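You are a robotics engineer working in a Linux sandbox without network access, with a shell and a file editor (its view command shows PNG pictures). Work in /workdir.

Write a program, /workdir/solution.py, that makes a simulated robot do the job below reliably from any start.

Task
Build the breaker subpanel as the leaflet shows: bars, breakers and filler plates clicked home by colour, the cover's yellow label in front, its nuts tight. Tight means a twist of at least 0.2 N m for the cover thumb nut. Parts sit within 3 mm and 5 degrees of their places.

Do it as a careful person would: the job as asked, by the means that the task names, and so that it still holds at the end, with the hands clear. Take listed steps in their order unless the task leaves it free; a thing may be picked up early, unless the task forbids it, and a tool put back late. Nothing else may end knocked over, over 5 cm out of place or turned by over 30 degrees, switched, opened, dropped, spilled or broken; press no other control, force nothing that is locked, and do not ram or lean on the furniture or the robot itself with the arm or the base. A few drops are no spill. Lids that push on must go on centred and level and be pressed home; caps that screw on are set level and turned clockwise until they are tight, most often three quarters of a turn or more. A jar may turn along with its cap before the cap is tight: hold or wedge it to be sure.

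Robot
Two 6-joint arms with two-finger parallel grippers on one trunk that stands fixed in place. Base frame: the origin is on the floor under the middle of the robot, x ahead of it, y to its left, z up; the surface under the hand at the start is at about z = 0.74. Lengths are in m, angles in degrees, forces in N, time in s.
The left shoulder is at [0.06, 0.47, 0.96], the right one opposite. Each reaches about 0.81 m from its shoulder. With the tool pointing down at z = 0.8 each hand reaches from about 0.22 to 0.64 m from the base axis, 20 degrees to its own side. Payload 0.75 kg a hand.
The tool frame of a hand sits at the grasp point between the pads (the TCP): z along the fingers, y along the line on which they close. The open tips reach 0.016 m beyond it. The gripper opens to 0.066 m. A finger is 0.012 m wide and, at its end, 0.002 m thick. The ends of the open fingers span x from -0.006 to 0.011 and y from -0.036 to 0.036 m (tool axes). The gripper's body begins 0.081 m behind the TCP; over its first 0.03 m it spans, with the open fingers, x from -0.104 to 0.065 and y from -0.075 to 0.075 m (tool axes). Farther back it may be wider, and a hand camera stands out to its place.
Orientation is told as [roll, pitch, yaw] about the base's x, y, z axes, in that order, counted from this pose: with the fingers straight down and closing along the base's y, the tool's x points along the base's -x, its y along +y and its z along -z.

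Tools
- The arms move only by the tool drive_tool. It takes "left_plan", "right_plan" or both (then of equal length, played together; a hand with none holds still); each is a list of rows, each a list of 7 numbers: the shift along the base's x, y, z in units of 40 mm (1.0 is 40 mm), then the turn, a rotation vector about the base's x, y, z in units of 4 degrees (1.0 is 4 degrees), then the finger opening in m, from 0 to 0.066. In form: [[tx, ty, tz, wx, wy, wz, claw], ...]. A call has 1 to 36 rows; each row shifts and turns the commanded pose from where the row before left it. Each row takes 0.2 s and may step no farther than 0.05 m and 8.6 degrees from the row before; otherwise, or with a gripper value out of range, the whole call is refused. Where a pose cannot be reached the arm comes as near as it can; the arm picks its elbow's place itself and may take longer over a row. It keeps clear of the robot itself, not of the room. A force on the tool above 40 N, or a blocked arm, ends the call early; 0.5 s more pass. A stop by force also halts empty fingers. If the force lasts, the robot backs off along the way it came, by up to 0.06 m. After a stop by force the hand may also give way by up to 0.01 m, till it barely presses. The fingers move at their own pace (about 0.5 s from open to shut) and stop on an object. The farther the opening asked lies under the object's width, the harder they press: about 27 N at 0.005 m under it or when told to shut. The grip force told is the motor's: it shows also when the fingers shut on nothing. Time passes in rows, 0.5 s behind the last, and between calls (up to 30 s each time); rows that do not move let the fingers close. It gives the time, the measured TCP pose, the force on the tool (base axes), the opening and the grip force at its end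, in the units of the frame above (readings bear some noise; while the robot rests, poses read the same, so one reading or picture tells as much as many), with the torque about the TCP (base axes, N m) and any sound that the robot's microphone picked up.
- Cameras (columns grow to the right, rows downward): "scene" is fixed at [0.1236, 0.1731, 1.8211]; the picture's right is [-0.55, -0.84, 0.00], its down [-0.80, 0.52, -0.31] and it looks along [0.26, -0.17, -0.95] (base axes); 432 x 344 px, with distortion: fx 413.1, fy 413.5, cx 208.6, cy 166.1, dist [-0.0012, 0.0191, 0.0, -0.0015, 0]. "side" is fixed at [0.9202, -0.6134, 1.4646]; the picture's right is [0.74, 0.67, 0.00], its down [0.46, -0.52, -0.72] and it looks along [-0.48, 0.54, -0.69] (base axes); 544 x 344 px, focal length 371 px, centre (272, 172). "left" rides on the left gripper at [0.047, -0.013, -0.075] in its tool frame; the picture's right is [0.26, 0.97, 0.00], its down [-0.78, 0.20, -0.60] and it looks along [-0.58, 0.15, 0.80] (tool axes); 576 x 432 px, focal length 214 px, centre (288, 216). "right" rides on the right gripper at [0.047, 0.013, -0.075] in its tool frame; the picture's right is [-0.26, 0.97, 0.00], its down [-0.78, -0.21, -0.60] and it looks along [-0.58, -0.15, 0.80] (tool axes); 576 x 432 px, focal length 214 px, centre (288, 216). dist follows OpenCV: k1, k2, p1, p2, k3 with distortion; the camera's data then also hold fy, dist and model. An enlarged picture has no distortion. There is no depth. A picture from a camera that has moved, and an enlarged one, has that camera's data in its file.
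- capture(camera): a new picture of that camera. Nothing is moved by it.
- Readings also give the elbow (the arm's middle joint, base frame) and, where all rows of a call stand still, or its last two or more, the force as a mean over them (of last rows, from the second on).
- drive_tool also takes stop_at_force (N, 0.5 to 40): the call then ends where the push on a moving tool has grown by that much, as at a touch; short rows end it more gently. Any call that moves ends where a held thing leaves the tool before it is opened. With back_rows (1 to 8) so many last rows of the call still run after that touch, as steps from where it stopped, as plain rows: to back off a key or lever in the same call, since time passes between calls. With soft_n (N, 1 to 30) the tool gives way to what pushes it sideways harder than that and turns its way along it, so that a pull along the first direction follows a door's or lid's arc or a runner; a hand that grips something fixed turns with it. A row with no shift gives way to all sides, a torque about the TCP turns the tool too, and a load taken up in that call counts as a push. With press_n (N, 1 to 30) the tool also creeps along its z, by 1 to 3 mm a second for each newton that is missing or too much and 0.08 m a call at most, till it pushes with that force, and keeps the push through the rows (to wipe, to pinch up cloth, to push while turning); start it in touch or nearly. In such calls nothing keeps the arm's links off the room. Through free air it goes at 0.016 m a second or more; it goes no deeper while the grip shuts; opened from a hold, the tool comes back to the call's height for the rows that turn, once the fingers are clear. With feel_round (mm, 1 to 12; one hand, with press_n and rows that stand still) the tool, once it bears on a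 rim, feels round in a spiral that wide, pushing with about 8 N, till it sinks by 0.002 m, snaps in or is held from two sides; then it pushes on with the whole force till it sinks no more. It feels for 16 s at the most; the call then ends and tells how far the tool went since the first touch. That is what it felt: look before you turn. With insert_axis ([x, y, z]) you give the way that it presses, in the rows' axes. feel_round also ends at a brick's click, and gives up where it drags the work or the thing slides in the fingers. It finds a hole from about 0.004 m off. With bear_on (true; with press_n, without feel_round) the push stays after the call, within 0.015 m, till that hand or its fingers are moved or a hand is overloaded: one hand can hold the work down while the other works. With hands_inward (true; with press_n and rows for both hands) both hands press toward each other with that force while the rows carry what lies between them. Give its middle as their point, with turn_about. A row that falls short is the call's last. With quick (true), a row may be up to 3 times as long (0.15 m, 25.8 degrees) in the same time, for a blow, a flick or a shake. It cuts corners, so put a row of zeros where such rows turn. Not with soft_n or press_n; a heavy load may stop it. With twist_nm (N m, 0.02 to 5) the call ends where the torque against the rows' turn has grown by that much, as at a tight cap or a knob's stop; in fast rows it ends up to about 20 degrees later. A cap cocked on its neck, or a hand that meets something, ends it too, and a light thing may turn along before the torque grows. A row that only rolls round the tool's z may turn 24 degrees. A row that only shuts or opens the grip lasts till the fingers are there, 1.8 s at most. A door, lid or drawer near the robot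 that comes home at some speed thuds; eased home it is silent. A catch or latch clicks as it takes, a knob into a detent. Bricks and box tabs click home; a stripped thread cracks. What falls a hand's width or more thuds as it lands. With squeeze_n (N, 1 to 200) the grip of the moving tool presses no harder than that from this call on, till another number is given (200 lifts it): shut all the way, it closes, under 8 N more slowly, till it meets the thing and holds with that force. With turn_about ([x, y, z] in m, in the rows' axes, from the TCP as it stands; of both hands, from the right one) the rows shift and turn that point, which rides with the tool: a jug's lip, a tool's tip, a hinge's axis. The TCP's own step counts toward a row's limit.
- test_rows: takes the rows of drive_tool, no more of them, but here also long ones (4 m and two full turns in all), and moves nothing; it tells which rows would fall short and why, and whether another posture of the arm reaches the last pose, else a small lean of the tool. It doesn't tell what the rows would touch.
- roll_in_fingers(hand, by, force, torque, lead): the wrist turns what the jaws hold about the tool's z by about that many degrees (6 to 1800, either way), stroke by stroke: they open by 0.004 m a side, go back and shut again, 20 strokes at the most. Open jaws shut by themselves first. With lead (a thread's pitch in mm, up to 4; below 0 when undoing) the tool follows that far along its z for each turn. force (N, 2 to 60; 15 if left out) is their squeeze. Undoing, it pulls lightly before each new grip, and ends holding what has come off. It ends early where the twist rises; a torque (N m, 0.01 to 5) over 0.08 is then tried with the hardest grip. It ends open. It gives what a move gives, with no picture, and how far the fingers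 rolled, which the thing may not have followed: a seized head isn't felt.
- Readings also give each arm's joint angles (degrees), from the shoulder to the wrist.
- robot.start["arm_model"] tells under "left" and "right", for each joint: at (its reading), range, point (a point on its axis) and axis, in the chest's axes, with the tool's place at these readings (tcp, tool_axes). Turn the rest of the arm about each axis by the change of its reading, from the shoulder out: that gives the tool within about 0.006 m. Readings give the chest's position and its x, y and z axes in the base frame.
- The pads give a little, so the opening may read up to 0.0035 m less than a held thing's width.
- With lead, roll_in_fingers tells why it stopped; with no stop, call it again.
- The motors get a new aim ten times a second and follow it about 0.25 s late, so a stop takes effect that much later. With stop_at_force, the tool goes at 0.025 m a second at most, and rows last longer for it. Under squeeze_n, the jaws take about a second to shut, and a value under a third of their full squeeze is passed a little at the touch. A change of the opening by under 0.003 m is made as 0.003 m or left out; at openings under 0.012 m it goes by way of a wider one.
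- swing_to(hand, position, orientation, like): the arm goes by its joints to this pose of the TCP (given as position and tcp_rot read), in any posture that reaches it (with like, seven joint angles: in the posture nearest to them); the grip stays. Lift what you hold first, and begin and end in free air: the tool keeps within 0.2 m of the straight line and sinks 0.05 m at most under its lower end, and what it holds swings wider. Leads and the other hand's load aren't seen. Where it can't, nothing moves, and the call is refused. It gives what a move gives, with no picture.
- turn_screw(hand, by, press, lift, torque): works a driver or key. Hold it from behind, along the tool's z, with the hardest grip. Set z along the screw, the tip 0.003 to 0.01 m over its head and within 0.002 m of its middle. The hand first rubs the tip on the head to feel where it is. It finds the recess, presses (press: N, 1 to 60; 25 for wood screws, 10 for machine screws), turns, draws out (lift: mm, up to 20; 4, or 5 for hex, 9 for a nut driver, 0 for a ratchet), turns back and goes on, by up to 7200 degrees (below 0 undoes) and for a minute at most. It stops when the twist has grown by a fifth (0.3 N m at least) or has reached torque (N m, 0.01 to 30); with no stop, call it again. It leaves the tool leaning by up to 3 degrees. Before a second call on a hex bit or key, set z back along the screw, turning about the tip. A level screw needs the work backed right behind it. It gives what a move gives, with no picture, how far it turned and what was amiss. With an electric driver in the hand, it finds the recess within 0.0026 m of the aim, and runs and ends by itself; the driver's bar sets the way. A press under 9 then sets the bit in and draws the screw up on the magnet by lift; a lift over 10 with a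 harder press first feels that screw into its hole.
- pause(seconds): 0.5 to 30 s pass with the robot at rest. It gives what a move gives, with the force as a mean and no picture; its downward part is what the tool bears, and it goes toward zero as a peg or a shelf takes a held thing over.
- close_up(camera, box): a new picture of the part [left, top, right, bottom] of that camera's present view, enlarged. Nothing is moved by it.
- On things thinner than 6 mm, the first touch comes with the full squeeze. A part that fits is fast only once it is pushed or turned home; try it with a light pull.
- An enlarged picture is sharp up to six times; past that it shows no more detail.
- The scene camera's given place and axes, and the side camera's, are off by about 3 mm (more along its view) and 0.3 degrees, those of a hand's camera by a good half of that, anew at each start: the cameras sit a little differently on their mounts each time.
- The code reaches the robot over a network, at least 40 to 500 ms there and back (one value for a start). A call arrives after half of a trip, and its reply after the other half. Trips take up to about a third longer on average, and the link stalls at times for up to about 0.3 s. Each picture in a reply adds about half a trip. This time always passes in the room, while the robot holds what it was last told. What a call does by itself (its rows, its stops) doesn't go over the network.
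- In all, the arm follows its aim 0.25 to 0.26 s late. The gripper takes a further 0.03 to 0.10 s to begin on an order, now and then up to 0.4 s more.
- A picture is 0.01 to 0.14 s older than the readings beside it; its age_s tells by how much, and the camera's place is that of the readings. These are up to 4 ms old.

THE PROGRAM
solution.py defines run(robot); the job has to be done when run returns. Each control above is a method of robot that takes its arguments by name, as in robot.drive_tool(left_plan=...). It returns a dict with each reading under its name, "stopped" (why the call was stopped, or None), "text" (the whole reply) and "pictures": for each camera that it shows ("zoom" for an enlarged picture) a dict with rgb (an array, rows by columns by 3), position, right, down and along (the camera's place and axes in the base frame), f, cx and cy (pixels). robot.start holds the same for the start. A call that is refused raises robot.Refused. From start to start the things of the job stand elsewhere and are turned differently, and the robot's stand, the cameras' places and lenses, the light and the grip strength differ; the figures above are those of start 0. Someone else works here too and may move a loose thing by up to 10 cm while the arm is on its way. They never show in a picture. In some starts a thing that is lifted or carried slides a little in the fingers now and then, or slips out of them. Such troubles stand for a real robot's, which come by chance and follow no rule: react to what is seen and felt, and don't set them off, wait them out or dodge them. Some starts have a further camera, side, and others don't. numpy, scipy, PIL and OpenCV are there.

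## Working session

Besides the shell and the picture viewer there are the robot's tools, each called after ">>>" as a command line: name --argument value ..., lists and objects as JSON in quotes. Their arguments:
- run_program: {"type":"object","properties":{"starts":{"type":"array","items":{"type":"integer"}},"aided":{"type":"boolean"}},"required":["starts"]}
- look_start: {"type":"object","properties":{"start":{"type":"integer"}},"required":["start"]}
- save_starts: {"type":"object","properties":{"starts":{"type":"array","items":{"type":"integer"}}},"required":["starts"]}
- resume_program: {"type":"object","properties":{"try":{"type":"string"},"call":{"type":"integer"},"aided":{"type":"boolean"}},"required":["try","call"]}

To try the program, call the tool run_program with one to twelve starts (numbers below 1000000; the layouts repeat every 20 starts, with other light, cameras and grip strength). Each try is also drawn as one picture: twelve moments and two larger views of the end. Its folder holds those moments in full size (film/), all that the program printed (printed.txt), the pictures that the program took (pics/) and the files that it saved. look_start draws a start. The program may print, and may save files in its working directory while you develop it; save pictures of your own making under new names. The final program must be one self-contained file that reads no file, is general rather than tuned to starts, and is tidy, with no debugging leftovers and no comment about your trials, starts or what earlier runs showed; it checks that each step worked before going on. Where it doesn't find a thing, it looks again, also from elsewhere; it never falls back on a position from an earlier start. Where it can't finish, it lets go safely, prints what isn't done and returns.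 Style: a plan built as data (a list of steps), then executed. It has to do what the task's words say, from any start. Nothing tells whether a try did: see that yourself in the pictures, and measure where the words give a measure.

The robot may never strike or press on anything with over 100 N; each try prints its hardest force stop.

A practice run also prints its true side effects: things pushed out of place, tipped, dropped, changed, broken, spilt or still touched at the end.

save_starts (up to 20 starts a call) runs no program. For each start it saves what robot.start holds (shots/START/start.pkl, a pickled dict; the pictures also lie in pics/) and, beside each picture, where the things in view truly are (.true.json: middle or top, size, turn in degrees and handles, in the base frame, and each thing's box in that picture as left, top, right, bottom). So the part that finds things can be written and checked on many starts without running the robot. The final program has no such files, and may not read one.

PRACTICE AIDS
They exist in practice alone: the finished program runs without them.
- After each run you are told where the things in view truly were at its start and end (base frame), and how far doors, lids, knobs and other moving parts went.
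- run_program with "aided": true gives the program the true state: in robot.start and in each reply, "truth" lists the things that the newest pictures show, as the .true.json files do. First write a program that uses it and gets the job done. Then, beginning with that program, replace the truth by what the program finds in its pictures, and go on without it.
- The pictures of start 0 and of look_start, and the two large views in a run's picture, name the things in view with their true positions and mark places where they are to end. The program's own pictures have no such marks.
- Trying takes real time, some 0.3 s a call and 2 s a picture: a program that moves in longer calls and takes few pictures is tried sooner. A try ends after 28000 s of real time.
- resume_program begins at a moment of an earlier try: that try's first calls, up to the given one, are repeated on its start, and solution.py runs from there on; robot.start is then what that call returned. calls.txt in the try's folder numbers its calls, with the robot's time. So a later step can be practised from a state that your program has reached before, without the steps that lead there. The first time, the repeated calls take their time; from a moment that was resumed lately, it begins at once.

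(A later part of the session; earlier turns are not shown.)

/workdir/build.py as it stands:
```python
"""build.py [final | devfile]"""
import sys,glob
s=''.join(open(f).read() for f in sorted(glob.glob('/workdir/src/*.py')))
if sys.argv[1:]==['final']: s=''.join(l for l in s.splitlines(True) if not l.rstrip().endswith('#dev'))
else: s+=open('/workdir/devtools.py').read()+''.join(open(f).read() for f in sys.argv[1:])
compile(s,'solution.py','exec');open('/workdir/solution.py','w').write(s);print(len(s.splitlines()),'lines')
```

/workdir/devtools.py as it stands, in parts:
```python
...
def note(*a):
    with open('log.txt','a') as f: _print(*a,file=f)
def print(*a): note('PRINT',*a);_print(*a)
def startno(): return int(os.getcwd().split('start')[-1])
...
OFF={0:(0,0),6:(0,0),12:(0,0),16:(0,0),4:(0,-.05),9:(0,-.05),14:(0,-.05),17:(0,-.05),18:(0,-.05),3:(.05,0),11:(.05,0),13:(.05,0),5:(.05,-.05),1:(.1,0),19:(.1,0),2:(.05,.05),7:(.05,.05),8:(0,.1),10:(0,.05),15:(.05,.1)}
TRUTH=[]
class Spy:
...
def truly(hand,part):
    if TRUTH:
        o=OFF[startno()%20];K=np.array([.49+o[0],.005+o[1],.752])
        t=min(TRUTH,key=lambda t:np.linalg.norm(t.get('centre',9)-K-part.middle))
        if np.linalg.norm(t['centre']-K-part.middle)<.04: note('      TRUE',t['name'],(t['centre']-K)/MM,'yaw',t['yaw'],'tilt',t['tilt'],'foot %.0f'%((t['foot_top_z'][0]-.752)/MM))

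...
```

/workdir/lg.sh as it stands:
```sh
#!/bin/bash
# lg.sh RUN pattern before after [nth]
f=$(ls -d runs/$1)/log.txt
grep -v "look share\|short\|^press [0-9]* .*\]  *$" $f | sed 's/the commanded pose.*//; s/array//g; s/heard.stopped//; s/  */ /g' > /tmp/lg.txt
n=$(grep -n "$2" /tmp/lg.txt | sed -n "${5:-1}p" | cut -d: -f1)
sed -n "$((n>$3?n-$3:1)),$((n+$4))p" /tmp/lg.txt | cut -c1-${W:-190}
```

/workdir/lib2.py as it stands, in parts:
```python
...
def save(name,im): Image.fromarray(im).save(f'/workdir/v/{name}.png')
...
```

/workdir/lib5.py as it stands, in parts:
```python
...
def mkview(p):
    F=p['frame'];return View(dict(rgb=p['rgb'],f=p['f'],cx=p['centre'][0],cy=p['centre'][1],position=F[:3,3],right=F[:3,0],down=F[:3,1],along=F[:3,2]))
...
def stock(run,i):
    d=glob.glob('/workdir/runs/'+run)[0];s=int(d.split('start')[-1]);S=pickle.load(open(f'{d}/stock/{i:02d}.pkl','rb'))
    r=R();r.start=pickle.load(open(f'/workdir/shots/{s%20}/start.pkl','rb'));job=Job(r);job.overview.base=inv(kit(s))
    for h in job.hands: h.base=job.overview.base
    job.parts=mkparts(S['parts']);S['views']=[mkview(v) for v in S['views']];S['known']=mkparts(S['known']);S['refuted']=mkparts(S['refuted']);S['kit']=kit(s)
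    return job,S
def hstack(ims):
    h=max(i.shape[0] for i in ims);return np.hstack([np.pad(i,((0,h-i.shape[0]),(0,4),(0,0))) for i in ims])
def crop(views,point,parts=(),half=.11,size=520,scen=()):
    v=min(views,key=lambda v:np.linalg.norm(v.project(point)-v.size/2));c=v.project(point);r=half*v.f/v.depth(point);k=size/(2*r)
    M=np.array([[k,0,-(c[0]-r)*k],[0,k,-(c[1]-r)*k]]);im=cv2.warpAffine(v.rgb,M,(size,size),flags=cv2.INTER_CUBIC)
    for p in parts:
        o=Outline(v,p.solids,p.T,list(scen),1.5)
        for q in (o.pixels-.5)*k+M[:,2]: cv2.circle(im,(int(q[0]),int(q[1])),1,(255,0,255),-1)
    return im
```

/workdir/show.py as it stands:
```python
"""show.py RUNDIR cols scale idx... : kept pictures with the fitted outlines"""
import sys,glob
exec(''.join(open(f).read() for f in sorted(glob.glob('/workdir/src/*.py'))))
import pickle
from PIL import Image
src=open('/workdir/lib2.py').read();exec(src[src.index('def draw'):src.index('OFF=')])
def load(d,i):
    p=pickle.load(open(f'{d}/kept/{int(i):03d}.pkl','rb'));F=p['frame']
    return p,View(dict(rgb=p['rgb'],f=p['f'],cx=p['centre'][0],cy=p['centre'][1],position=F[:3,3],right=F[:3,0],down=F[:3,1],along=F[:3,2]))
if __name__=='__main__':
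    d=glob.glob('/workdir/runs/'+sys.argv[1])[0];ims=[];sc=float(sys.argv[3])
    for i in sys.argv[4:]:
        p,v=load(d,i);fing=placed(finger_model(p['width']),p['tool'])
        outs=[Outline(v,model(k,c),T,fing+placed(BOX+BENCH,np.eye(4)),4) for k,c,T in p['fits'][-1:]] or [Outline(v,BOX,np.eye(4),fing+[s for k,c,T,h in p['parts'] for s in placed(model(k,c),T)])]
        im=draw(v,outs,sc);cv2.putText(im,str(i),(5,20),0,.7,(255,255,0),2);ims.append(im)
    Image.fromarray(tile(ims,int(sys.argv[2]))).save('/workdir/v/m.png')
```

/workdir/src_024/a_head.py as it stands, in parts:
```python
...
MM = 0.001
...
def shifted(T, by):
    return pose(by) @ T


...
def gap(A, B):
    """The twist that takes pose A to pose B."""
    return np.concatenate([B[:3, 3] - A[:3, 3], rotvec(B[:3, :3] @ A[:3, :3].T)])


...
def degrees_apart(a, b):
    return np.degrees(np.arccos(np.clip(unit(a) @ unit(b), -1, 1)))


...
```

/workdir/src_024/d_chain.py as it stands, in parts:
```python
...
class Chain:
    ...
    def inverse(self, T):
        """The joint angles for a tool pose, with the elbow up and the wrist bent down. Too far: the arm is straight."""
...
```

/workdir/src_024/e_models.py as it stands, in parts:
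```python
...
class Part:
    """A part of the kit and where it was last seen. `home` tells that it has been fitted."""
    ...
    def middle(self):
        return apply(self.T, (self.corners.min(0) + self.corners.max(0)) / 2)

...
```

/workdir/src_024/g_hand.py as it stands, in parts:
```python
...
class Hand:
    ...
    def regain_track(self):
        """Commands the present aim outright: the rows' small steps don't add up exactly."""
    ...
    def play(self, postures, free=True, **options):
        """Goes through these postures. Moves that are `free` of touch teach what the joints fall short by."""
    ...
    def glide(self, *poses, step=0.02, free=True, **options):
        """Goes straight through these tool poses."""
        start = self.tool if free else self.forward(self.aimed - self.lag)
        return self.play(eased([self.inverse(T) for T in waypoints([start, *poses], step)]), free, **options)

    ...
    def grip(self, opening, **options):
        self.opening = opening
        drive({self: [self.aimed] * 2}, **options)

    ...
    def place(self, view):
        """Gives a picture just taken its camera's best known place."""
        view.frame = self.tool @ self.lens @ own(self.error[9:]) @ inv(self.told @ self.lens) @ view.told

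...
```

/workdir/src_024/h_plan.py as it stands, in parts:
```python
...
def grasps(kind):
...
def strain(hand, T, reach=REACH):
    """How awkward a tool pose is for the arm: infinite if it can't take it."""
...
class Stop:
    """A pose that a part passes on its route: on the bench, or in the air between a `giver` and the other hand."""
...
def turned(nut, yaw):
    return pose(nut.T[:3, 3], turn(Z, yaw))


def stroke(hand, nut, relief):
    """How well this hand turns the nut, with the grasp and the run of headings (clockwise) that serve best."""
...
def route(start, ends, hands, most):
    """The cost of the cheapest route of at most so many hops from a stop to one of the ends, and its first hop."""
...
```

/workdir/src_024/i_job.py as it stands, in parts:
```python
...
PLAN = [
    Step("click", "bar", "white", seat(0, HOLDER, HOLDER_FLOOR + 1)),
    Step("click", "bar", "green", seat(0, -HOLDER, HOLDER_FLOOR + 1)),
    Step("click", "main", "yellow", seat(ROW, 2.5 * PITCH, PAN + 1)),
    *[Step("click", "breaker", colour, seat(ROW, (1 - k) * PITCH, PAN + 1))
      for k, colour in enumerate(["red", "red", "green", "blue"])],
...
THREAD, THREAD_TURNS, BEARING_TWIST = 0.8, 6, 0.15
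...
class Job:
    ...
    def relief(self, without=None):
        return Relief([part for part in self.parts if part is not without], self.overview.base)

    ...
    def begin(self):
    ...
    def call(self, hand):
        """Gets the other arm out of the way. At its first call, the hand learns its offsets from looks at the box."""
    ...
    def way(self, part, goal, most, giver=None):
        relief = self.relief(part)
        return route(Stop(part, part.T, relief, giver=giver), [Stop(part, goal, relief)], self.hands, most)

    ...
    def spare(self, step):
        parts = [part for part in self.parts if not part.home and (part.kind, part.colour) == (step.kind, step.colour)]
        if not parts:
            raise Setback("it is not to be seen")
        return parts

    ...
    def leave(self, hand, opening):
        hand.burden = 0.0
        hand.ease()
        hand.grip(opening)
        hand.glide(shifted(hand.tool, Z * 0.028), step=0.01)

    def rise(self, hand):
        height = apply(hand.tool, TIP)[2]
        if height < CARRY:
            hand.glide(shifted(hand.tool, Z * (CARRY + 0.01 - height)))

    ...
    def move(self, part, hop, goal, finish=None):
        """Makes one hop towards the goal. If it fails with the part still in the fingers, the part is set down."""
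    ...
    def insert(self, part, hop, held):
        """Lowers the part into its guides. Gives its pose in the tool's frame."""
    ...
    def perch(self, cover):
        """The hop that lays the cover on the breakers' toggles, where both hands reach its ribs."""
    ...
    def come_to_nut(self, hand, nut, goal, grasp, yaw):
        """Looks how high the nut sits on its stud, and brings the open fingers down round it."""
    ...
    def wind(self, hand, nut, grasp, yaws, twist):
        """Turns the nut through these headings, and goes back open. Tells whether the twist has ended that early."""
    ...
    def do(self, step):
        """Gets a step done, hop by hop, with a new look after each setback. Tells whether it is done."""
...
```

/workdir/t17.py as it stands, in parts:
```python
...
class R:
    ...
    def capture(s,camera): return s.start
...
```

```bash
cd /workdir; ./lg.sh '024*start104' "cover: the fingers" 26 3; echo; ./lg.sh '024*start110' "not to be seen" 8 8; echo;  ./lg.sh '024*start115' "nut: the fingers" 16 3
```

```text
RESULT blue breaker [ 0.2 0.2 -0.2] [ 0.4 -0.2 -0.6]

HOP cover right lean 10 [-33.0 0.0 80.4] 886.8
 [pic 67 t 894]
sight steel cover share 0.88 n 561 like 0.89 [-0.1 -0.3 -0.6] [-0.1 0.0 -0.1]
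 TRUE panel cover [ -5.0 -320.0 21.0] yaw -90.0 tilt 0 foot 12
land [-1.5 -0.4 -2.3]
land [-0.1 0.3 0.9]
gripped 38.6 expected 39.2
 [pic 68 t 909]
in hand share 0.88 n 421 [-0.1 0.5 -0.2] [-0.1 0.1 -0.1] at [-30.7 -0.5 102.7] [ 0.1 -0.2 0.0] w 38.6
 TRUE panel cover [-30.0 -1.0 113.0] yaw -90.0 tilt 0 foot 103
set [ 1.2 -1.7 -0.3]
 [pic 69 t 916]
sight steel cover share 0.86 n 531 like 0.86 [ 1.3 -2.3 0.3] [-0.0 0.0 -0.3]
 TRUE panel cover [-31.0 -2.0 91.0] yaw -90.0 tilt 0 foot 81
 [pic 70 t 925]
sight steel cover share 0.74 n 162 like 0.84 [-0.8 0.6 2.8] [-1.7 0.7 -0.5]
 TRUE panel cover [-31.0 -2.0 91.0] yaw -90.0 tilt 0 foot 81
 [pic 71 t 930]
sight steel cover share 0.83 n 275 like 0.83 [ 0.8 -0.9 -2.9] [ 1.7 -0.9 0.6]
 TRUE panel cover [-31.0 -2.0 91.0] yaw -90.0 tilt 0 foot 81
land [10.9 17.5 12.3]
land [11.7 16.6 12.4]
land [10.0 14.5 12.2]
land [ 8.6 12.1 12.3]
PRINT steel cover: the fingers do not get to it; looking again
follow 0.38 [0.0 0.0 0.0] [-0.0 0.0 -0.0]
follow 0.38 [0.0 0.0 0.0] [-0.0 0.0 -0.0]
[stock 2 t 950]

land [1.2 0.2 1.3]
lowered [ 0.6 -1.3 3.7] [ 0.0 -0.6 -0.3]
 snap None []
press 27 [ 1.1 1.5 -6.8] [0.3 0.3 0.2] F [-4.6 7.3 21.5] snap 
 [pic 39 t 561]
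sight blue breaker share 0.66 n 82 like 0.93 [-1.4 0.1 3.1] [ 0.2 0.4 -0.5]
 TRUE fifteen amp breaker [-43.0 26.0 47.0] yaw -91.0 tilt 0 foot 12
RESULT blue breaker [-0.1 0.6 -0.1] [ 0.5 0.1 -0.7]
PRINT green breaker: it is not to be seen; looking again
follow 0.81 [ 0.1 -0.5 0.0] [-0.0 0.0 -0.1]
[stock 1 t 570]
stock: searched [('breaker', 'green'), ('breaker', 'blue')] 2 have 20 [('blue breaker', False, ([ 48.0, 361.0, 12.3])), ('green breaker', False, ([-146.1, 373.6, 12.3]))]

HOP green breaker L cost 27 left w 43.4 lean 30 60 [-179.9 378.0 12.3] [-145.0 360.0 0.0] t 569.7
 [pic 40 t 594]
sight green breaker share 0.66 n 114 like 0.87 [-0.9 -0.4 -1.1] [-0.1 0.5 0.1]
 TRUE thirty amp breaker [-146.0 373.0 12.0] yaw 23.0 tilt 90 foot 0

wind 0.15 True [ 1.2 -0.3 0.6] w 24.4 0.09 1160.7
wind 0.15 True [ 1.0 -0.4 0.5] w 24.8 0.04 1177.6
wind 0.15 True [ 1.3 -0.5 -0.0] w 24.4 0.11 1193.7
wind 0.15 True [ 1.1 -0.2 1.1] w 24.8 0.02 1209.9
wind 0.15 True [ 1.4 -0.4 1.5] w 24.4 0.06 1226.0
wind 0.15 True [ 0.9 -0.6 0.8] w 24.8 0.06 1243.0
wind 0.15 True [ 1.2 -0.3 -0.2] w 24.4 0.11 1259.2
 None stopped in row 5 (right hand): the torque grew by the amount asked; 
wind 0.15 False [-0.7 1.9 0.6] w 24.4 -0.22 1271.8
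 [pic 76 t 1279]
sight silver nut share 0.73 n 19 like 0.77 [ 0.4 -0.3 0.1] [-0.0 0.0 -0.0]
nut at [ 0.4 -0.3 0.1]
land [-1.1 -2.4 -1.9]
land [-0.1 3.0 3.0]
land [-0.0 -1.4 -3.2]
land [2.8 1.5 3.8]
PRINT silver nut: the fingers do not get to it; looking again
follow 0.78 [-0.1 0.1 0.0] [ 0.0 -0.0 -0.3]
[stock 3 t 1014]
stock: searched [] 0 have 20 []
```

```bash
cd /workdir; ./lg.sh '024*start119' "does not go in" 48 30; grep -n "stock" runs/024*start110/log.txt
```

```text
wind 0.15 True [1.7 0.6 2.7] w 24.6 0.15 2660.9
wind 0.15 True [1.5 1.0 2.8] w 24.6 0.26 2672.5
 None stopped in row 3 (left hand): the torque grew by the amount asked; 
wind 0.15 False [2.3 2.9 2.3] w 24.6 -0.24 2681.6
 [pic 106 t 2688]
sight silver nut share 0.77 n 26 like 0.47 [0.2 0.5 0.3] [-0.0 0.0 0.0]
nut at [0.2 0.5 0.3]
land [1.1 0.1 2.7]
land [-0.5 0.9 -0.8]
wind 0.44999999999999996 True [-0.0 0.8 -1.5] w 24.6 0.35 2698.9
wind 0.44999999999999996 True [ 1.2 -0.6 2.7] w 24.6 0.39 2708.9
 [pic 107 t 2715]
sight silver nut share 0.82 n 19 like 0.63 [0.3 0.4 0.0] [-0.0 0.0 0.0]

HOP orange filler U cost 25 right w 11.8 lean 50 50 [-174.8 -391.8 0.0] [ 43.0 -78.7 51.0] t 2269.3
 [pic 108 t 2737]
sight orange filler share 0.75 n 40 like 0.87 [ 2.5 -0.3 -0.3] [-0.0 0.1 0.5]
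land [-1.9 -0.2 -2.9]
land [-0.9 0.5 -1.8]
land [-0.5 -1.2 -0.3]
gripped 10.9 expected 11.8
 [pic 109 t 2757]
in hand share 0.65 n 12 [-3.5 -0.9 -2.1] [0.5 2.9 0.9] at [ 37.1 -86.2 72.5] [ -5.0 0.5 -179.4] w 10.9
land [-0.2 0.1 0.8]
lowered [ 1.7 -0.2 6.4] [ 0.3 -0.9 -0.4]
wiggled [3.0 0.0 5.9]
 [pic 110 t 2769]
in hand share 0.74 n 16 [ 1.7 0.2 -0.7] [ 0.2 -1.2 0.4] at [ 42.9 -84.3 70.4] [ 1.2 -0.1 -179.9] w 10.9
land [ 0.5 -1.3 0.3]
lowered [ 1.5 -0.2 5.4] [ 0.2 -0.7 -0.2]
wiggled [2.8 0.3 5.2]
 [pic 111 t 2781]
in hand share 0.79 n 18 [ 0.1 0.7 -0.3] [ 1.2 -0.2 -1.0] at [ 42.7 -82.1 72.5] [ -0.4 -1.7 179.0] w 10.9
land [ 0.6 -1.2 0.2]
lowered [2.1 0.1 5.3] [ 0.5 -0.7 -0.2]
wiggled [2.8 0.8 5.3]
 [pic 112 t 2793]
in hand share 0.78 n 16 [ 1.0 0.1 -0.4] [ 0.3 -0.7 -0.1] at [ 42.9 -82.8 72.1] [ -0.8 -0.5 179.9] w 10.9
land [ 0.5 -1.1 1.4]
lowered [ 1.0 -0.6 4.7] [ 0.2 -0.3 -0.1]
wiggled [3.1 0.6 4.7]
 [pic 113 t 2805]
in hand share 0.80 n 17 [ 0.3 -0.0 -0.0] [ 0.0 -0.1 -0.0] at [ 42.8 -82.9 72.7] [ -0.0 0.2 179.8] w 10.9
 [pic 114 t 2815]
in hand share 0.83 n 16 [-0.6 0.6 -1.9] [ 1.3 -1.2 0.3] at [-173.5 -157.7 19.9] [ -0.4 -2.4 120.3] w 10.9
set [0.1 1.7 2.3]
 [pic 115 t 2822]
sight orange filler share 0.78 n 24 like 0.83 [-0.2 2.1 -0.0] [ 0.0 0.0 -0.4]
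PRINT orange filler: it does not go in; looking again
follow 0.76 [-0.1 0.8 0.0] [-0.0 0.0 0.0]
[stock 1 t 2724]
stock: searched [] 0 have 20 []

HOP orange filler U cost 24 right w 11.8 lean 50 50 [-175.4 -158.4 -0.0] [ 43.0 -78.7 51.0] t 2832.4
 [pic 116 t 2850]
sight orange filler share 0.66 n 67 like 0.84 [-0.1 -0.1 -0.6] [-0.1 -0.0 0.2]
land [0.0 0.2 0.3]
gripped 10.9 expected 11.8
 [pic 117 t 2863]
in hand share 0.60 n 51 [ 1.2 -0.9 0.3] [-0.6 -1.0 -0.7] at [ 44.0 -82.8 74.2] [-0.6 -1.1 0.1] w 10.9
land [-0.0 -0.8 -0.6]
lowered [ 1.5 -1.4 0.3] [-0.0 -0.3 -0.4]
 snap None []
press 15 [ 0.1 0.1 -1.6] [ 0.6 0.5 -0.1] F [ 4.9 3.4 18.4] snap 
 [pic 118 t 2878]
sight orange filler share 0.63 n 74 like 0.86 [-2.8 -0.2 1.3] [-1.5 0.2 0.0]
 TRUE fifteen amp breaker [ 44.0 -52.0 47.0] yaw -91.0 tilt 0 foot 12
RESULT orange filler [-1.4 -1.3 -0.0] [-0.9 0.4 -0.5]

HOP orange filler U cost 15 right w 11.8 lean 25 25 [-174.5 -447.2 0.0] [-43.0 -78.7 51.0] t 2878.3
 [pic 119 t 2887]
sight orange filler share 0.86 n 33 like 0.89 [ 3.9 -3.0 -0.1] [-0.1 -0.0 0.2]
land [-0.2 0.0 0.0]
gripped 10.9 expected 11.8
 [pic 120 t 2903]
in hand share 0.78 n 21 [-0.7 -0.5 -0.8] [-2.1 0.5 0.3] at [-44.3 -82.5 74.2] [ 0.8 2.7 179.7] w 10.9
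land [-0.8 1.0 0.5]
lowered [-0.2 -0.4 -0.6] [-0.1 0.0 -0.2]
 snap None []
1:[stock 0 t 6]
2:stock: searched [('bar', 'white'), ('bar', 'green'), ('main', 'yellow')] 20 have 18 [('orange filler', True, array([-174.7, -391.9,   13.7])), ('orange filler', True, array([-174.7, -446.8,   13.8])), ('steel cover', True, array([  -5.0, -320.1,   21.3]))]
306:[stock 1 t 570]
307:stock: searched [('breaker', 'green'), ('breaker', 'blue')] 2 have 20 [('blue breaker', False, array([ 48.0, 361.0,  12.3])), ('green breaker', False, array([-146.1,  373.6,   12.3]))]
```

```bash
cd /workdir; n=$(grep -n "cover: the fingers" runs/024*start104/log.txt | cut -d: -f1); sed -n "$((n-22)),$((n+40))p" runs/024*start104/log.txt | cut -c1-200; python3 show.py '024*start104' 2 1 70 71
```

```text
   look share 0.73 n 358 [-0.5  0.6  0.5]
   [pic 68 t 909]
in hand share 0.88 n 421 [-0.1  0.5 -0.2] [-0.1  0.1 -0.1] at [-30.7  -0.5 102.7] [ 0.1 -0.2  0.0] w 38.6
      TRUE panel cover [-30.0  -1.0 113.0] yaw -90.0 tilt 0 foot 103
set [ 1.2 -1.7 -0.3]
   look share 0.77 n 327 [-0.2  0.4  0.3]
   [pic 69 t 916]
sight steel cover share 0.86 n 531 like 0.86 [ 1.3 -2.3  0.3] [-0.0  0.0 -0.3]
      TRUE panel cover [-31.0  -2.0  91.0] yaw -90.0 tilt 0 foot 81
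   heard/stopped None None ['left hand out of reach, approached as far as the arm can: row 27 (row 27: the arm would meet the other arm; short by 0.012 m and 1.0 degrees)']
   look share 0.78 n 138 [-0.3  0.1  0.1]
   [pic 70 t 925]
sight steel cover share 0.74 n 162 like 0.84 [-0.8  0.6  2.8] [-1.7  0.7 -0.5]
      TRUE panel cover [-31.0  -2.0  91.0] yaw -90.0 tilt 0 foot 81
   look share 0.78 n 181 [ 0.3 -0.0  0.1]
   [pic 71 t 930]
sight steel cover share 0.83 n 275 like 0.83 [ 0.8 -0.9 -2.9] [ 1.7 -0.9  0.6]
      TRUE panel cover [-31.0  -2.0  91.0] yaw -90.0 tilt 0 foot 81
land [10.9 17.5 12.3]
land [11.7 16.6 12.4]
land [10.0 14.5 12.2]
land [ 8.6 12.1 12.3]
PRINT steel cover: the fingers do not get to it; looking again
follow 0.38 [0.0 0.0 0.0] [-0.0  0.0 -0.0]
follow 0.38 [0.0 0.0 0.0] [-0.0  0.0 -0.0]
[stock 2 t 950]
stock: searched [] 0 have 20 []
   look share 0.71 n 192 [0.3 0.3 0.3]
   [pic 72 t 970]
sight steel cover share 0.75 n 250 like 0.80 [-0.5  0.1  1.0] [-0.7 -0.1 -0.2]
      TRUE panel cover [-42.0  -4.0  91.0] yaw -98.0 tilt 0 foot 81
   look share 0.74 n 144 [-0.3 -0.2  0.1]
   [pic 73 t 977]
sight steel cover share 0.82 n 283 like 0.85 [ 0.4 -0.6 -0.8] [0.8 0.1 0.3]
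      TRUE panel cover [-42.0  -4.0  91.0] yaw -98.0 tilt 0 foot 81
land [-0.8  0.7  0.2]
land [0.4 0.2 0.7]
carried [array([-0.9, -0.2, -0.5]), array([-0.8, -0.2,  0.6])] [11.7, 11.7]
   look share 0.77 n 173 [-0.2 -0.1 -0.0]
   [pic 74 t 987]
in hand share 0.70 n 223 [ 0.6  0.2 -0.1] [-0.2 -0.3 -0.1] at [-0.1  0.2 88.8] [ 0.1 -0.2 -0.6] w 11.7
      TRUE panel cover [ 0.0  0.0 99.0] yaw -90.0 tilt 0 foot 90
   look share 0.75 n 161 [-0.0 -0.8  1.5]
   [pic 75 t 987]
in hand share 0.77 n 212 [ 0.8 -0.1 -0.1] [-0.1 -0.4 -0.0] at [ 0.1  0.4 88.3] [ 0.1 -0.5 -0.3] w 11.7
      TRUE panel cover [ 0.0  0.0 99.0] yaw -90.0 tilt 0 foot 89
carried [array([-0.3,  0.0,  3.3]), array([0.1, 0.0, 2.7])] [11.7, 11.7]
   look share 0.80 n 248 [-0.1  0.0  0.1]
   [pic 76 t 999]
sight steel cover share 0.79 n 205 like 0.87 [-0.5 -0.3  0.2] [0.6 1.0 0.4]
      TRUE panel cover [ 0.0  0.0 63.0] yaw -90.0 tilt 0 foot 54
RESULT steel cover [-0.5 -0.3  0.2] [0.6 0.7 0.5]
   look share 0.79 n 232 [ 0.2 -0.2  1.2]
   [pic 77 t 1002]
sight steel cover share 0.94 n 210 like 0.89 [ 0.2  0.7 -1.2] [-0.8 -0.6 -0.3]
      TRUE panel cover [ 0.0  0.0 63.0] yaw -90.0 tilt 0 foot 54
RESULT steel cover [-0.3  0.4 -1.0] [-0.1  0.1  0.3]

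HOP silver nut U cost 9 right w 25.6 lean 0 0 [-172.7 -275.7    0.0] [ -89.0 -134.0   55.0] t 1002.1
   look share 0.70 n 40 [ 0.4 -0.9  0.4]
   [pic 78 t 1016]
sight silver nut share 0.97 n 33 like 0.81 [ 0.3 -0.8 -0.4] [-0.0  0.0  0.0]
land [ 0.3 -1.3 -0.6]
```

View /workdir/v/m.png

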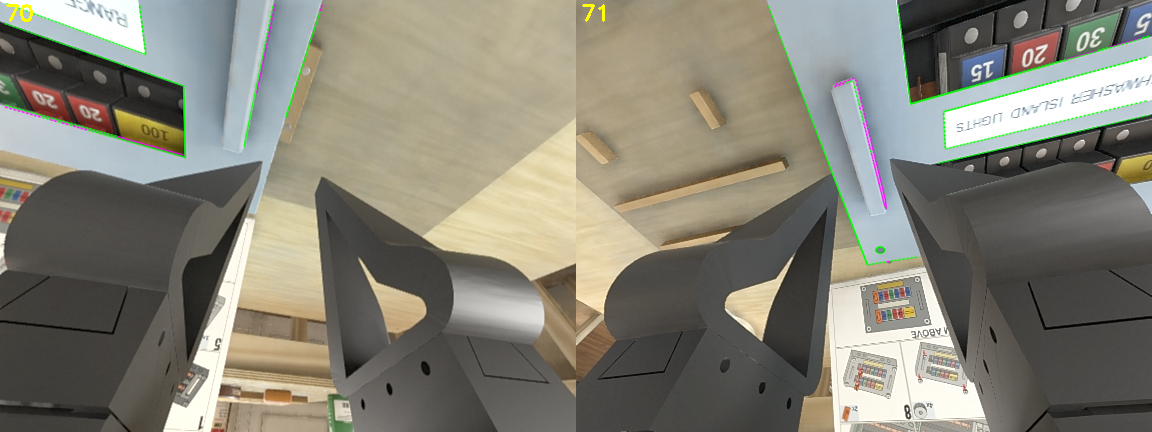

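```bash
cd /workdir; cat > t29.py <<'E'
exec(open('/workdir/lib5.py').read())
job,S=stock('024*start110',0)
job1,S1=stock('024*start110',1)
ims=[]
for pt in ([.048,.361,.012],[-.146,.373,.012]):
    ims.append(crop(S['views'],np.array(pt),job.parts,half=.09,size=400))
    ims.append(crop(S1['views'],np.array(pt),job1.parts,half=.09,size=400))
Image.fromarray(hstack(ims)).save('v/m.png')
print([(str(p),p.upright,p.middle/MM) for p in job.parts])
E
python3 t29.py; python3 show.py '024*start119' 3 0.9 109 112 117; cp v/m.png v/m2.png; python3 t29.py >/dev/null
```

```text
[('orange filler', np.True_, array([-174.7, -391.9,   13.7])), ('orange filler', np.True_, array([-174.7, -446.8,   13.8])), ('steel cover', np.True_, array([  -5.0, -320.1,   21.3])), ('silver nut', np.True_, array([-172.6, -334.1,    7.0])), ('silver nut', np.True_, array([-172.7, -276.1,    7.0])), ('silver nut', np.True_, array([-172.7, -218.3,    7.0])), ('silver nut', np.True_, array([-172.7, -160.3,    7.0])), ('yellow main', np.False_, array([-143.3,  233.2,   25.4])), ('green bar', np.True_, array([-169.7,  -44.9,    9.0])), ('white bar', np.True_, array([-169.8,   99.4,    9.0])), ('blue breaker', np.True_, array([-42.0, 185.2,  34.1])), ('blue breaker', np.True_, array([ 70.0, 185.2,  34.1])), ('red breaker', np.True_, array([-42.0, 245.0,  34.1])), ('blue breaker', np.True_, array([-42.0, 305.3,  34.1])), ('red breaker', np.True_, array([ 70.1, 305.2,  34.1])), ('red breaker', np.True_, array([-153.9,  305.2,   34.1])), ('red breaker', np.True_, array([-41.9, 365.1,  34.1])), ('green breaker', np.True_, array([ 70.0, 245.0,  34.1]))]
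```

View /workdir/v/m.png

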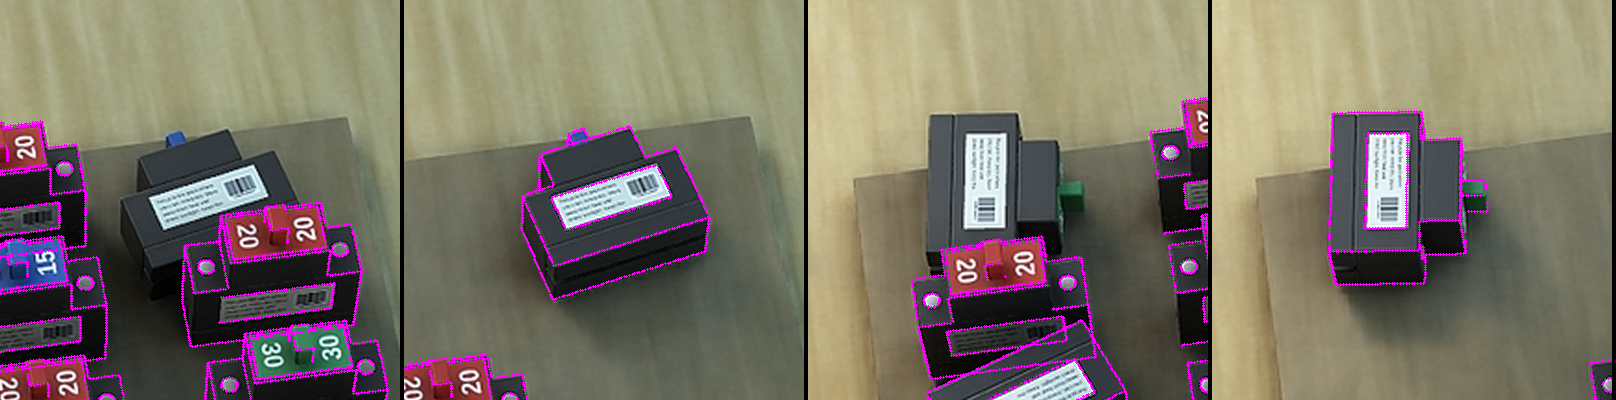

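View /workdir/v/m2.png

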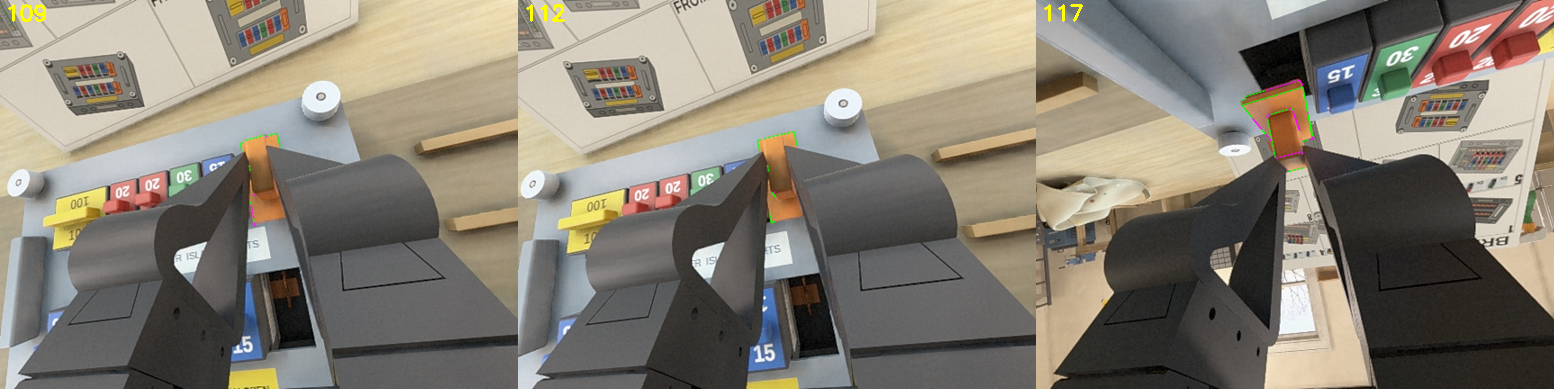

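```bash
cd /workdir; cat dev3.py | head -70; cat t20.py | head -30; ls runs/024_start105
```

```text
def trueyaw(job,hand,part):
    hand.robot.capture(camera='scene');hand.robot.capture(camera=hand.side);truly(hand,part)
def tighten(self,hand,part,goal):
    s=startno();grasp,yaws=stroke(hand,part,self.relief(part));far=goal[0,3]>0
    note("stroke",yaws[0],yaws[-1],degrees_apart(grasp.T[:3,2],-Z))
    poses=[pose([*goal[:2,3],goal[2,3]+5*MM],turn(Z,yaw))@grasp.T for yaw in yaws]
    hand.opening=grasp.width+9
    hand.travel(shifted(poses[0],Z*0.028),self.relief())
    off=lambda T:(apply(hand.tool,TIP)-apply(T,TIP))/MM
    rd=lambda:('w %.1f'%hand.width,'M',hand.reading[hand.side+'_wrist_torque'],'G',hand.reading[hand.side+'_grip_force'],hand.sounds,hand.reading['clock'])
    if s==20 and far:
        up=[shifted(T,Z*.028) for T in poses]
        for k in range(6):
            hand.glide(*up[1:],free=False);hand.glide(*up[-2::-1],free=False);note('free cycle',off(up[0]))
        hand.regain_track()
    hand.glide(poses[0])
    def roll(**k):
        r=hand.robot.roll_in_fingers(hand=hand.side,**k);hand.reading=r;note('ROLL',k,r['text'][:700].replace('\n',' | '));hand.lose_track();trueyaw(self,hand,part)
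    def one(twist,turned,step=None):
        path=[shifted(T,-Z*min(turned/360*0.8,4.5)*MM) for T in poses]
        a=off(path[0]);hand.regain_track();b=off(path[0]);hand.grip(0);g=rd();q0=hand.tool
        ok=hand.glide(*path[1:],free=False,twist_nm=twist)
        i=min(range(len(path)),key=lambda i:np.linalg.norm(gap(path[i],hand.tool)[3:]))
        note('turned %.0f tw %.2f ok %d i %d/%d'%(turned,twist,ok,i,len(path)-1),a,b,off(path[i]),g[2],*rd())
        hand.grip(grasp.width+9)
        if not ok: hand.aimed=hand.joints
        hand.glide(*path[i::-1],free=False) if i else hand.glide(path[0])
        return ok,i*7.5
    turned=0
    if s==40 and not far:
        for k in range(3):
            roll(by=900,lead=0.8,torque=0.2,force=25)
        hand.opening=grasp.width+9;hand.glide(shifted(hand.tool,Z*.028));hand.travel(shifted(poses[0],Z*0.028),self.relief());hand.glide(shifted(poses[0],-Z*4.5*MM));turned=2100
    else:
        first={0:.2,1:.2,20:.1,3:.12,40:.15}[s];stops=0
        while turned<2700 and stops<2:
            ok,by=one(first,turned);turned+=by;stops=0 if ok else stops+1
            if turned>1700 or not ok: trueyaw(self,hand,part)
    for tw in (.15,.2,.2,.25,.3,.4):
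        one(tw,turned);trueyaw(self,hand,part)
    path=[shifted(T,-Z*4.5*MM) for T in poses];hand.regain_track();hand.grip(0)
    for k in range(1,13):
        T=pose([*goal[:2,3],goal[2,3]+.5*MM],turn(Z,yaws[0]-2*k))@grasp.T;hand.glide(T,free=False);note('slow',2*k,np.degrees(gap(T,hand.tool)[3:]),*rd())
    hand.grip(grasp.width+9);trueyaw(self,hand,part)
    if not far and abs(grasp.T[2,2])>.99:
        roll(by=120,lead=0.8,torque=0.3,force=25)
        hand.opening=grasp.width+9
    hand.glide(shifted(hand.tool,Z*.03))
    part.T=goal;self.sight(hand,part,freedom([.5,.5,1.5],[1,1,0]));part.home=True
Job.tighten=tighten
def lay(self,part,hop,held):
    held=self.insert(part,hop,held);self.leave(hop.hand,hop.grasp.release);part.T=hop.end;part.home=True;truly(hop.hand,part)
Job.lay=lay
def run(robot):
    s=startno();job=Job(Spy(robot))
    try:
        job.begin()
        if s in (0,1,3,20,40):
            step=PLAN[13];part=job.spare(step)[0];rel=job.relief(part)
            hop=route(Stop(part,part.T,rel),[Stop(part,step.place,rel)],job.hands,1)[1]
            if hop is None:
                g=job.perch(part);hop=g._replace(end=step.place,stop=Stop(part,step.place,rel))
                note('forced',hop.hand.stretch(step.place@hop.grasp.T))
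                hop=hop._replace(grasp=min(grasps('cover'),key=lambda g:strain(hop.hand,step.place@g.T,.602)+strain(hop.hand,part.T@g.T)))
            job.move(part,hop,step)
            job.parts=[p for p in job.parts if p.kind!='nut' or p.middle[1]>-.24];job.wanted.remove(('nut','silver'));job.wanted.remove(('nut','silver'))
            job.do(PLAN[14]);job.do(PLAN[16])
        else:
            for step in PLAN[:2]: job.do(step)
    except Exception: note(traceback.format_exc())
"""offline planner test: t20.py N... (one arg = verbose)"""
import sys,glob,pickle,time
exec(''.join(open(f).read() for f in sorted(glob.glob('/workdir/src/*.py'))))
exec(open('/workdir/devtools.py').read());print=_print;note=lambda *a:None
def kit(s): o=OFF[s%20];return pose((.49+o[0],.005+o[1],.752))
class R: pass
def desc(h,T):
    t=T@h.grasp.T;q=np.degrees(h.hand.inverse(t));return '(%4d,%4d) ln%2d s%.3f q%4d%4d%5d'%(*(T[:2,3]*1000),degrees_apart(t[:3,2],-Z),h.hand.stretch(t),*q[3:])
def setup(s):
    r=R();r.start=pickle.load(open(f'shots/{s%20}/start.pkl','rb'));job=Job(r);job.overview.base=inv(kit(s))
    for h in job.hands: h.base=job.overview.base
    job.parts=[Part(*p) for p in pickle.load(open(f'v/parts{s}.pkl','rb'))];return job
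if __name__=='__main__':
  for s in map(int,sys.argv[1:]):
    job=setup(s);n=0;T0=time.time()
    for step in PLAN:
        if step.action=='tighten': continue
        for k in range(5):
            t0=time.time()
            if step.kind=="cover": p=job.spare(step)[0];h=job.perch(p);print(s,"cover",h.end[:3,3],desc(h,h.start),desc(h,h.end));p.T=step.place;p.home=True;break
            try: p,h=job.choose(step)
            except Setback as e:
                p=[p for p in job.parts if not p.home and (p.kind,p.colour)==step[1:3]][0];print(s,'NO WAY',p,step.place[:2,3]*1000);p.T=step.place;p.home=True;break
            n+=1
            if len(sys.argv)==2 or (step.kind=='filler' and step.place[0,3]>0) or (p.kind=='bar' and not p.upright) or h.hand.stretch(h.end@h.grasp.T)>.58: print(s,'%-14s'%p,'UL'[not p.upright],h.hand.side[0],'w%d'%h.grasp.width,desc(h,h.start),'->',desc(h,h.end),'%.1fs'%(time.time()-t0))
            p.T=h.end
            if h.stop.giver:
                c,h=job.way(p,step.place,3,h.hand);print(s,"   over",h.hand.side,desc(h,h.start),"->",desc(h,h.end));p.T=h.end
            if h.stop.T is step.place:
                p.home=True;p.T=step.place
calls.txt
film
film.png
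kept
log.txt
parts.pkl
pics
printed.txt
solution.py
stock
```

```bash
cd /workdir; for f in runs/024*/log.txt; do echo -n "${f:14:3} "; awk '/^HOP/{nut=($3=="nut"); if(nut) lean=$(NF-11)} nut&&/^(lowered|wiggled)/{gsub(/[\[\]]/," ");printf "%s%s ", substr($1,1,1), $4} nut&&/^RESULT/{gsub(/[\[\]]/," ");printf "R%s | ", $6}' $f | cut -c1-200; echo; done
```

```text
101 l5.7 R5.6 | l5.4 R6.3 | l10.7 l19.1 w19.1 l19.8 w20.2 l19.6 w20.1 l20.2 w20.6 l20.0 w19.9 l19.9 w20.2 l20.3 w20.6 l20.3 w20.5 l19.6 w19.4 l19.8 w20.0 l20.0 w20.4 l20.2 w20.1 l19.7 w19.7 l19.5 w19.7 l1

102 
104 l4.0 R5.0 | l13.3 w13.5 l5.3 R5.6 | l5.0 R5.2 | l6.1 R5.6 | 

105 l4.8 R5.0 | l5.0 R5.0 | l6.3 R5.7 | l5.7 R5.9 | 

107 l4.8 R5.2 | l4.6 R5.6 | l7.1 R5.8 | l5.2 R4.6 | 

108 l5.4 R5.1 | l3.8 R5.4 | l5.5 R5.8 | l4.4 R5.2 | 

110 l4.4 R5.4 | l3.2 R5.7 | l11.0 R5.5 | l4.8 R5.6 | 

112 l5.0 R5.1 | l5.1 R5.3 | l5.5 R5.5 | l6.5 R5.4 | 

113 l5.2 R5.3 | l10.6 R6.2 | l5.1 R5.8 | l6.3 R5.9 | 

115 l10.9 R5.5 | l5.1 R5.3 | l4.8 R5.8 | l4.5 R5.6 | 

117 l4.8 R5.1 | l5.2 R5.5 | l5.9 R5.6 | l5.3 R5.6 | 

119 l5.1 R5.5 | l4.7 R5.4 | l6.2 R6.1 | l13.7 w9.9 R5.9 | 
```

```bash
cd /workdir; cat > t30.py <<'E'
exec(open('/workdir/lib5.py').read())
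ims=[]
import itertools
def nutpics(run):
    for f in sorted(glob.glob(f'/workdir/runs/{run}/kept/*.pkl')):
        K=pickle.load(open(f,'rb'))
        for k,c,T in K['fits'][:1]:
            if k=='nut': yield f,K,T
out=[]
for run in ('024*105','024*112','024*119'):
    L=list(nutpics(run))
    L.sort(key=lambda x:-degrees_apart(x[1]['frame'][:3,3]-x[2][:3,3],Z))
    for f,K,T in [l for l in L if l[1]['width']>27][:4]:
        v=mkview(K);p=Part('nut','silver',T)
        a=crop([v],p.middle,[],half=.022,size=330);b=crop([v],p.middle,[p],half=.022,size=330)
        out.append(a);print(f,T[:3,3]/MM,degrees_apart(K['frame'][:3,3]-T[:3,3],Z))
Image.fromarray(np.vstack([hstack(out[i:i+4]) for i in range(0,len(out),4)])).save('v/m.png')
E
python3 t30.py
```

```text
/workdir/runs/024_start105/kept/122.pkl [ 89.1 133.8  55.1] 55.827226806416874
/workdir/runs/024_start105/kept/121.pkl [ 89.5 134.0  61.7] 53.801801253178276
/workdir/runs/024_start105/kept/120.pkl [ 89.7 133.6  60.9] 52.28943725011412
/workdir/runs/024_start105/kept/118.pkl [-173.7  -77.9   -1.7] 50.42007501769248
/workdir/runs/024_start112/kept/086.pkl [ 89.2 134.5  61.2] 42.32051115839284
/workdir/runs/024_start112/kept/070.pkl [-88.8 133.9  60.3] 41.9708752398977
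/workdir/runs/024_start112/kept/087.pkl [ 89.1 134.1  55.1] 41.94698284716831
/workdir/runs/024_start112/kept/068.pkl [-173.5 -159.3   -0.9] 41.15623580606543
/workdir/runs/024_start119/kept/095.pkl [  89.6 -134.4   61.1] 53.74823093028893
/workdir/runs/024_start119/kept/093.pkl [-173.6 -274.8   -0.9] 53.394815052230165
/workdir/runs/024_start119/kept/096.pkl [  89.9 -134.0   61.4] 53.37336609758523
/workdir/runs/024_start119/kept/097.pkl [  89.5 -133.9   55.2] 53.18294305443653
```

View /workdir/v/m.png

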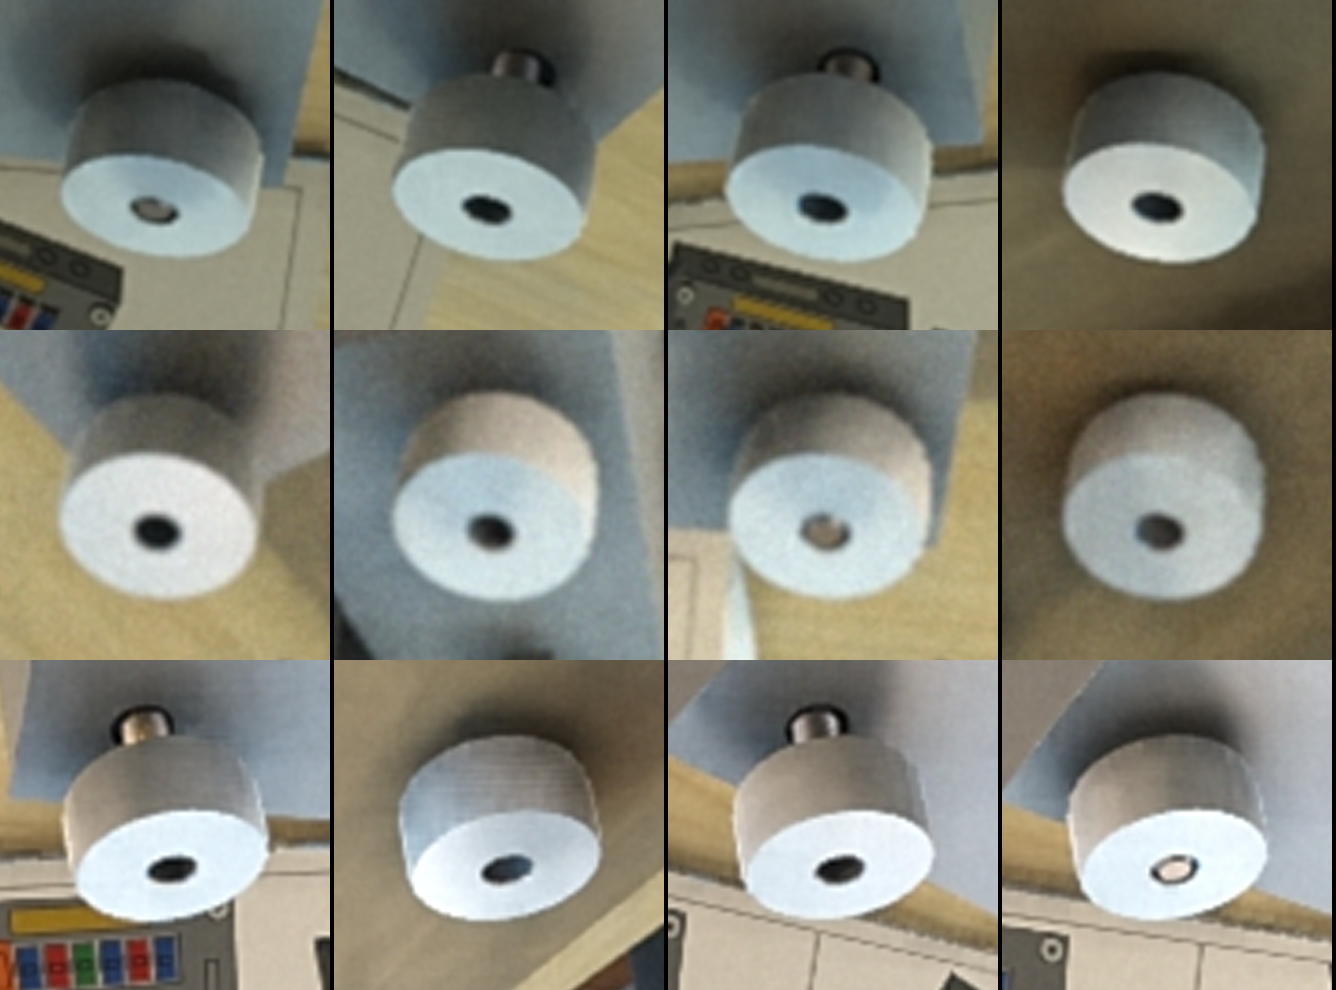

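```bash
cd /workdir
cat > dev4.py <<'E'
def tyaw(hand,part):
    hand.robot.capture(camera=hand.side)
    o=OFF[startno()%20];K=np.array([.49+o[0],.005+o[1],.752])
    t=min(TRUTH,key=lambda t:np.linalg.norm(t.get('centre',9)-K-part.middle))
    return t['yaw'] if np.linalg.norm(t['centre']-K-part.middle)<.02 else None
def experiment(self,step):
    goal=step.place
    nut = min(self.parts, key=lambda part: np.linalg.norm(part.T[:3, 3] - goal[:3, 3]))
    _, hand, grasp, yaws = max((stroke(hand, nut, self.relief(nut)) for hand in self.hands), key=lambda way: way[0])
    note("\nSTROKE", hand.side, yaws[0] - yaws[-1], "lean %.0f" % degrees_apart(grasp.T[:3, 2], -Z))
    self.call(hand);self.come_to_nut(hand, nut, goal, grasp, yaws[0])
    note('YAW0',tyaw(hand,nut))
    turns = (yaws[0] - yaws[-1]) / 360
    for _ in range(int(1.3 * THREAD_TURNS / turns) + 1):
        if self.wind(hand, nut, grasp, yaws, BEARING_TWIST): break
        nut.T = shifted(nut.T, -Z * min(turns * THREAD * MM, nut.T[2, 3] - goal[2, 3]))
    note('YAWSTOP',tyaw(hand,nut))
    self.rise(hand);mid=yaws[len(yaws)//2];at=lambda y:turned(nut,y)@grasp.T
    M=lambda:hand.reading[hand.side+'_wrist_torque'][2]
    def undo(by):
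        self.rise(hand);self.come_to_nut(hand,nut,goal,grasp,mid-by/2);hand.grip(0);hand.glide(*[at(y) for y in np.linspace(mid-by/2,mid+by/2,6)[1:]],free=False);hand.grip(grasp.width+9);note('UNDONE',tyaw(hand,nut))
    undo(35)
    self.rise(hand);self.come_to_nut(hand,nut,goal,grasp,mid+30);hand.regain_track();hand.grip(0);T0=hand.tool
    note('G',hand.reading[hand.side+'_grip_force'],hand.width)
    for k in range(1,32):
        q=hand.inverse(at(mid+30-2*k));hand.play([q],free=False)
        note('SLOW',2*k,'tool %.1f'%-np.degrees(gap(T0,hand.tool)[5]),'M',M(),'yaw',tyaw(hand,nut),'w %.1f'%hand.width)
    hand.grip(grasp.width+9);note('OPEN',tyaw(hand,nut))
    for name,stepdeg,hold in (('fast',7.5,0),('slow',2.5,0),('hold',7.5,3)):
        undo(45)
        self.rise(hand);self.come_to_nut(hand,nut,goal,grasp,mid+22)
        for k in range(5):
            path=[at(y) for y in np.arange(mid+22.5,mid-22.6,-stepdeg)]
            hand.regain_track();hand.grip(0);hand.glide(*path[1:],free=False);m=M()
            if hold: hand.reading=hand.robot.pause(seconds=hold)
            m2=M();w=hand.width;hand.grip(grasp.width+9);hand.glide(*path[-2::-int(7.5/stepdeg)],path[0],free=False)
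            note('PROC',name,k,'M',m,m2,'w %.1f'%w,'yaw',tyaw(hand,nut),hand.sounds)
    self.rise(hand)
def lay0(self,part,hop,held):
    held=self.insert(part,hop,held);self.leave(hop.hand,hop.grasp.release);part.T=hop.end;part.home=True;truly(hop.hand,part)
def run(robot):
    s=startno();job=Job(Spy(robot))
    try:
        job.begin()
        step=PLAN[13];part=job.spare(step)[0];rel=job.relief(part)
        hop=route(Stop(part,part.T,rel),[Stop(part,step.place,rel)],job.hands,1)[1]
        if hop is None:
            g=job.perch(part);hop=g._replace(end=step.place,stop=Stop(part,step.place,rel))
            hop=hop._replace(grasp=min(grasps('cover'),key=lambda g:strain(hop.hand,step.place@g.T,.602)+strain(hop.hand,part.T@g.T)))
        job.move(part,hop,step.place,lambda *a:lay0(job,*a))
        job.parts=[p for p in job.parts if p.kind!='nut' or p.middle[1]>-.24];job.wanted.remove(('nut','silver'));job.wanted.remove(('nut','silver'))
        st=PLAN[14] if s%40==0 else PLAN[18]
        job.do(st);experiment(job,st)
    except Exception: note(traceback.format_exc())
E
python3 build.py dev4.py
```

```text
1943 lines
```

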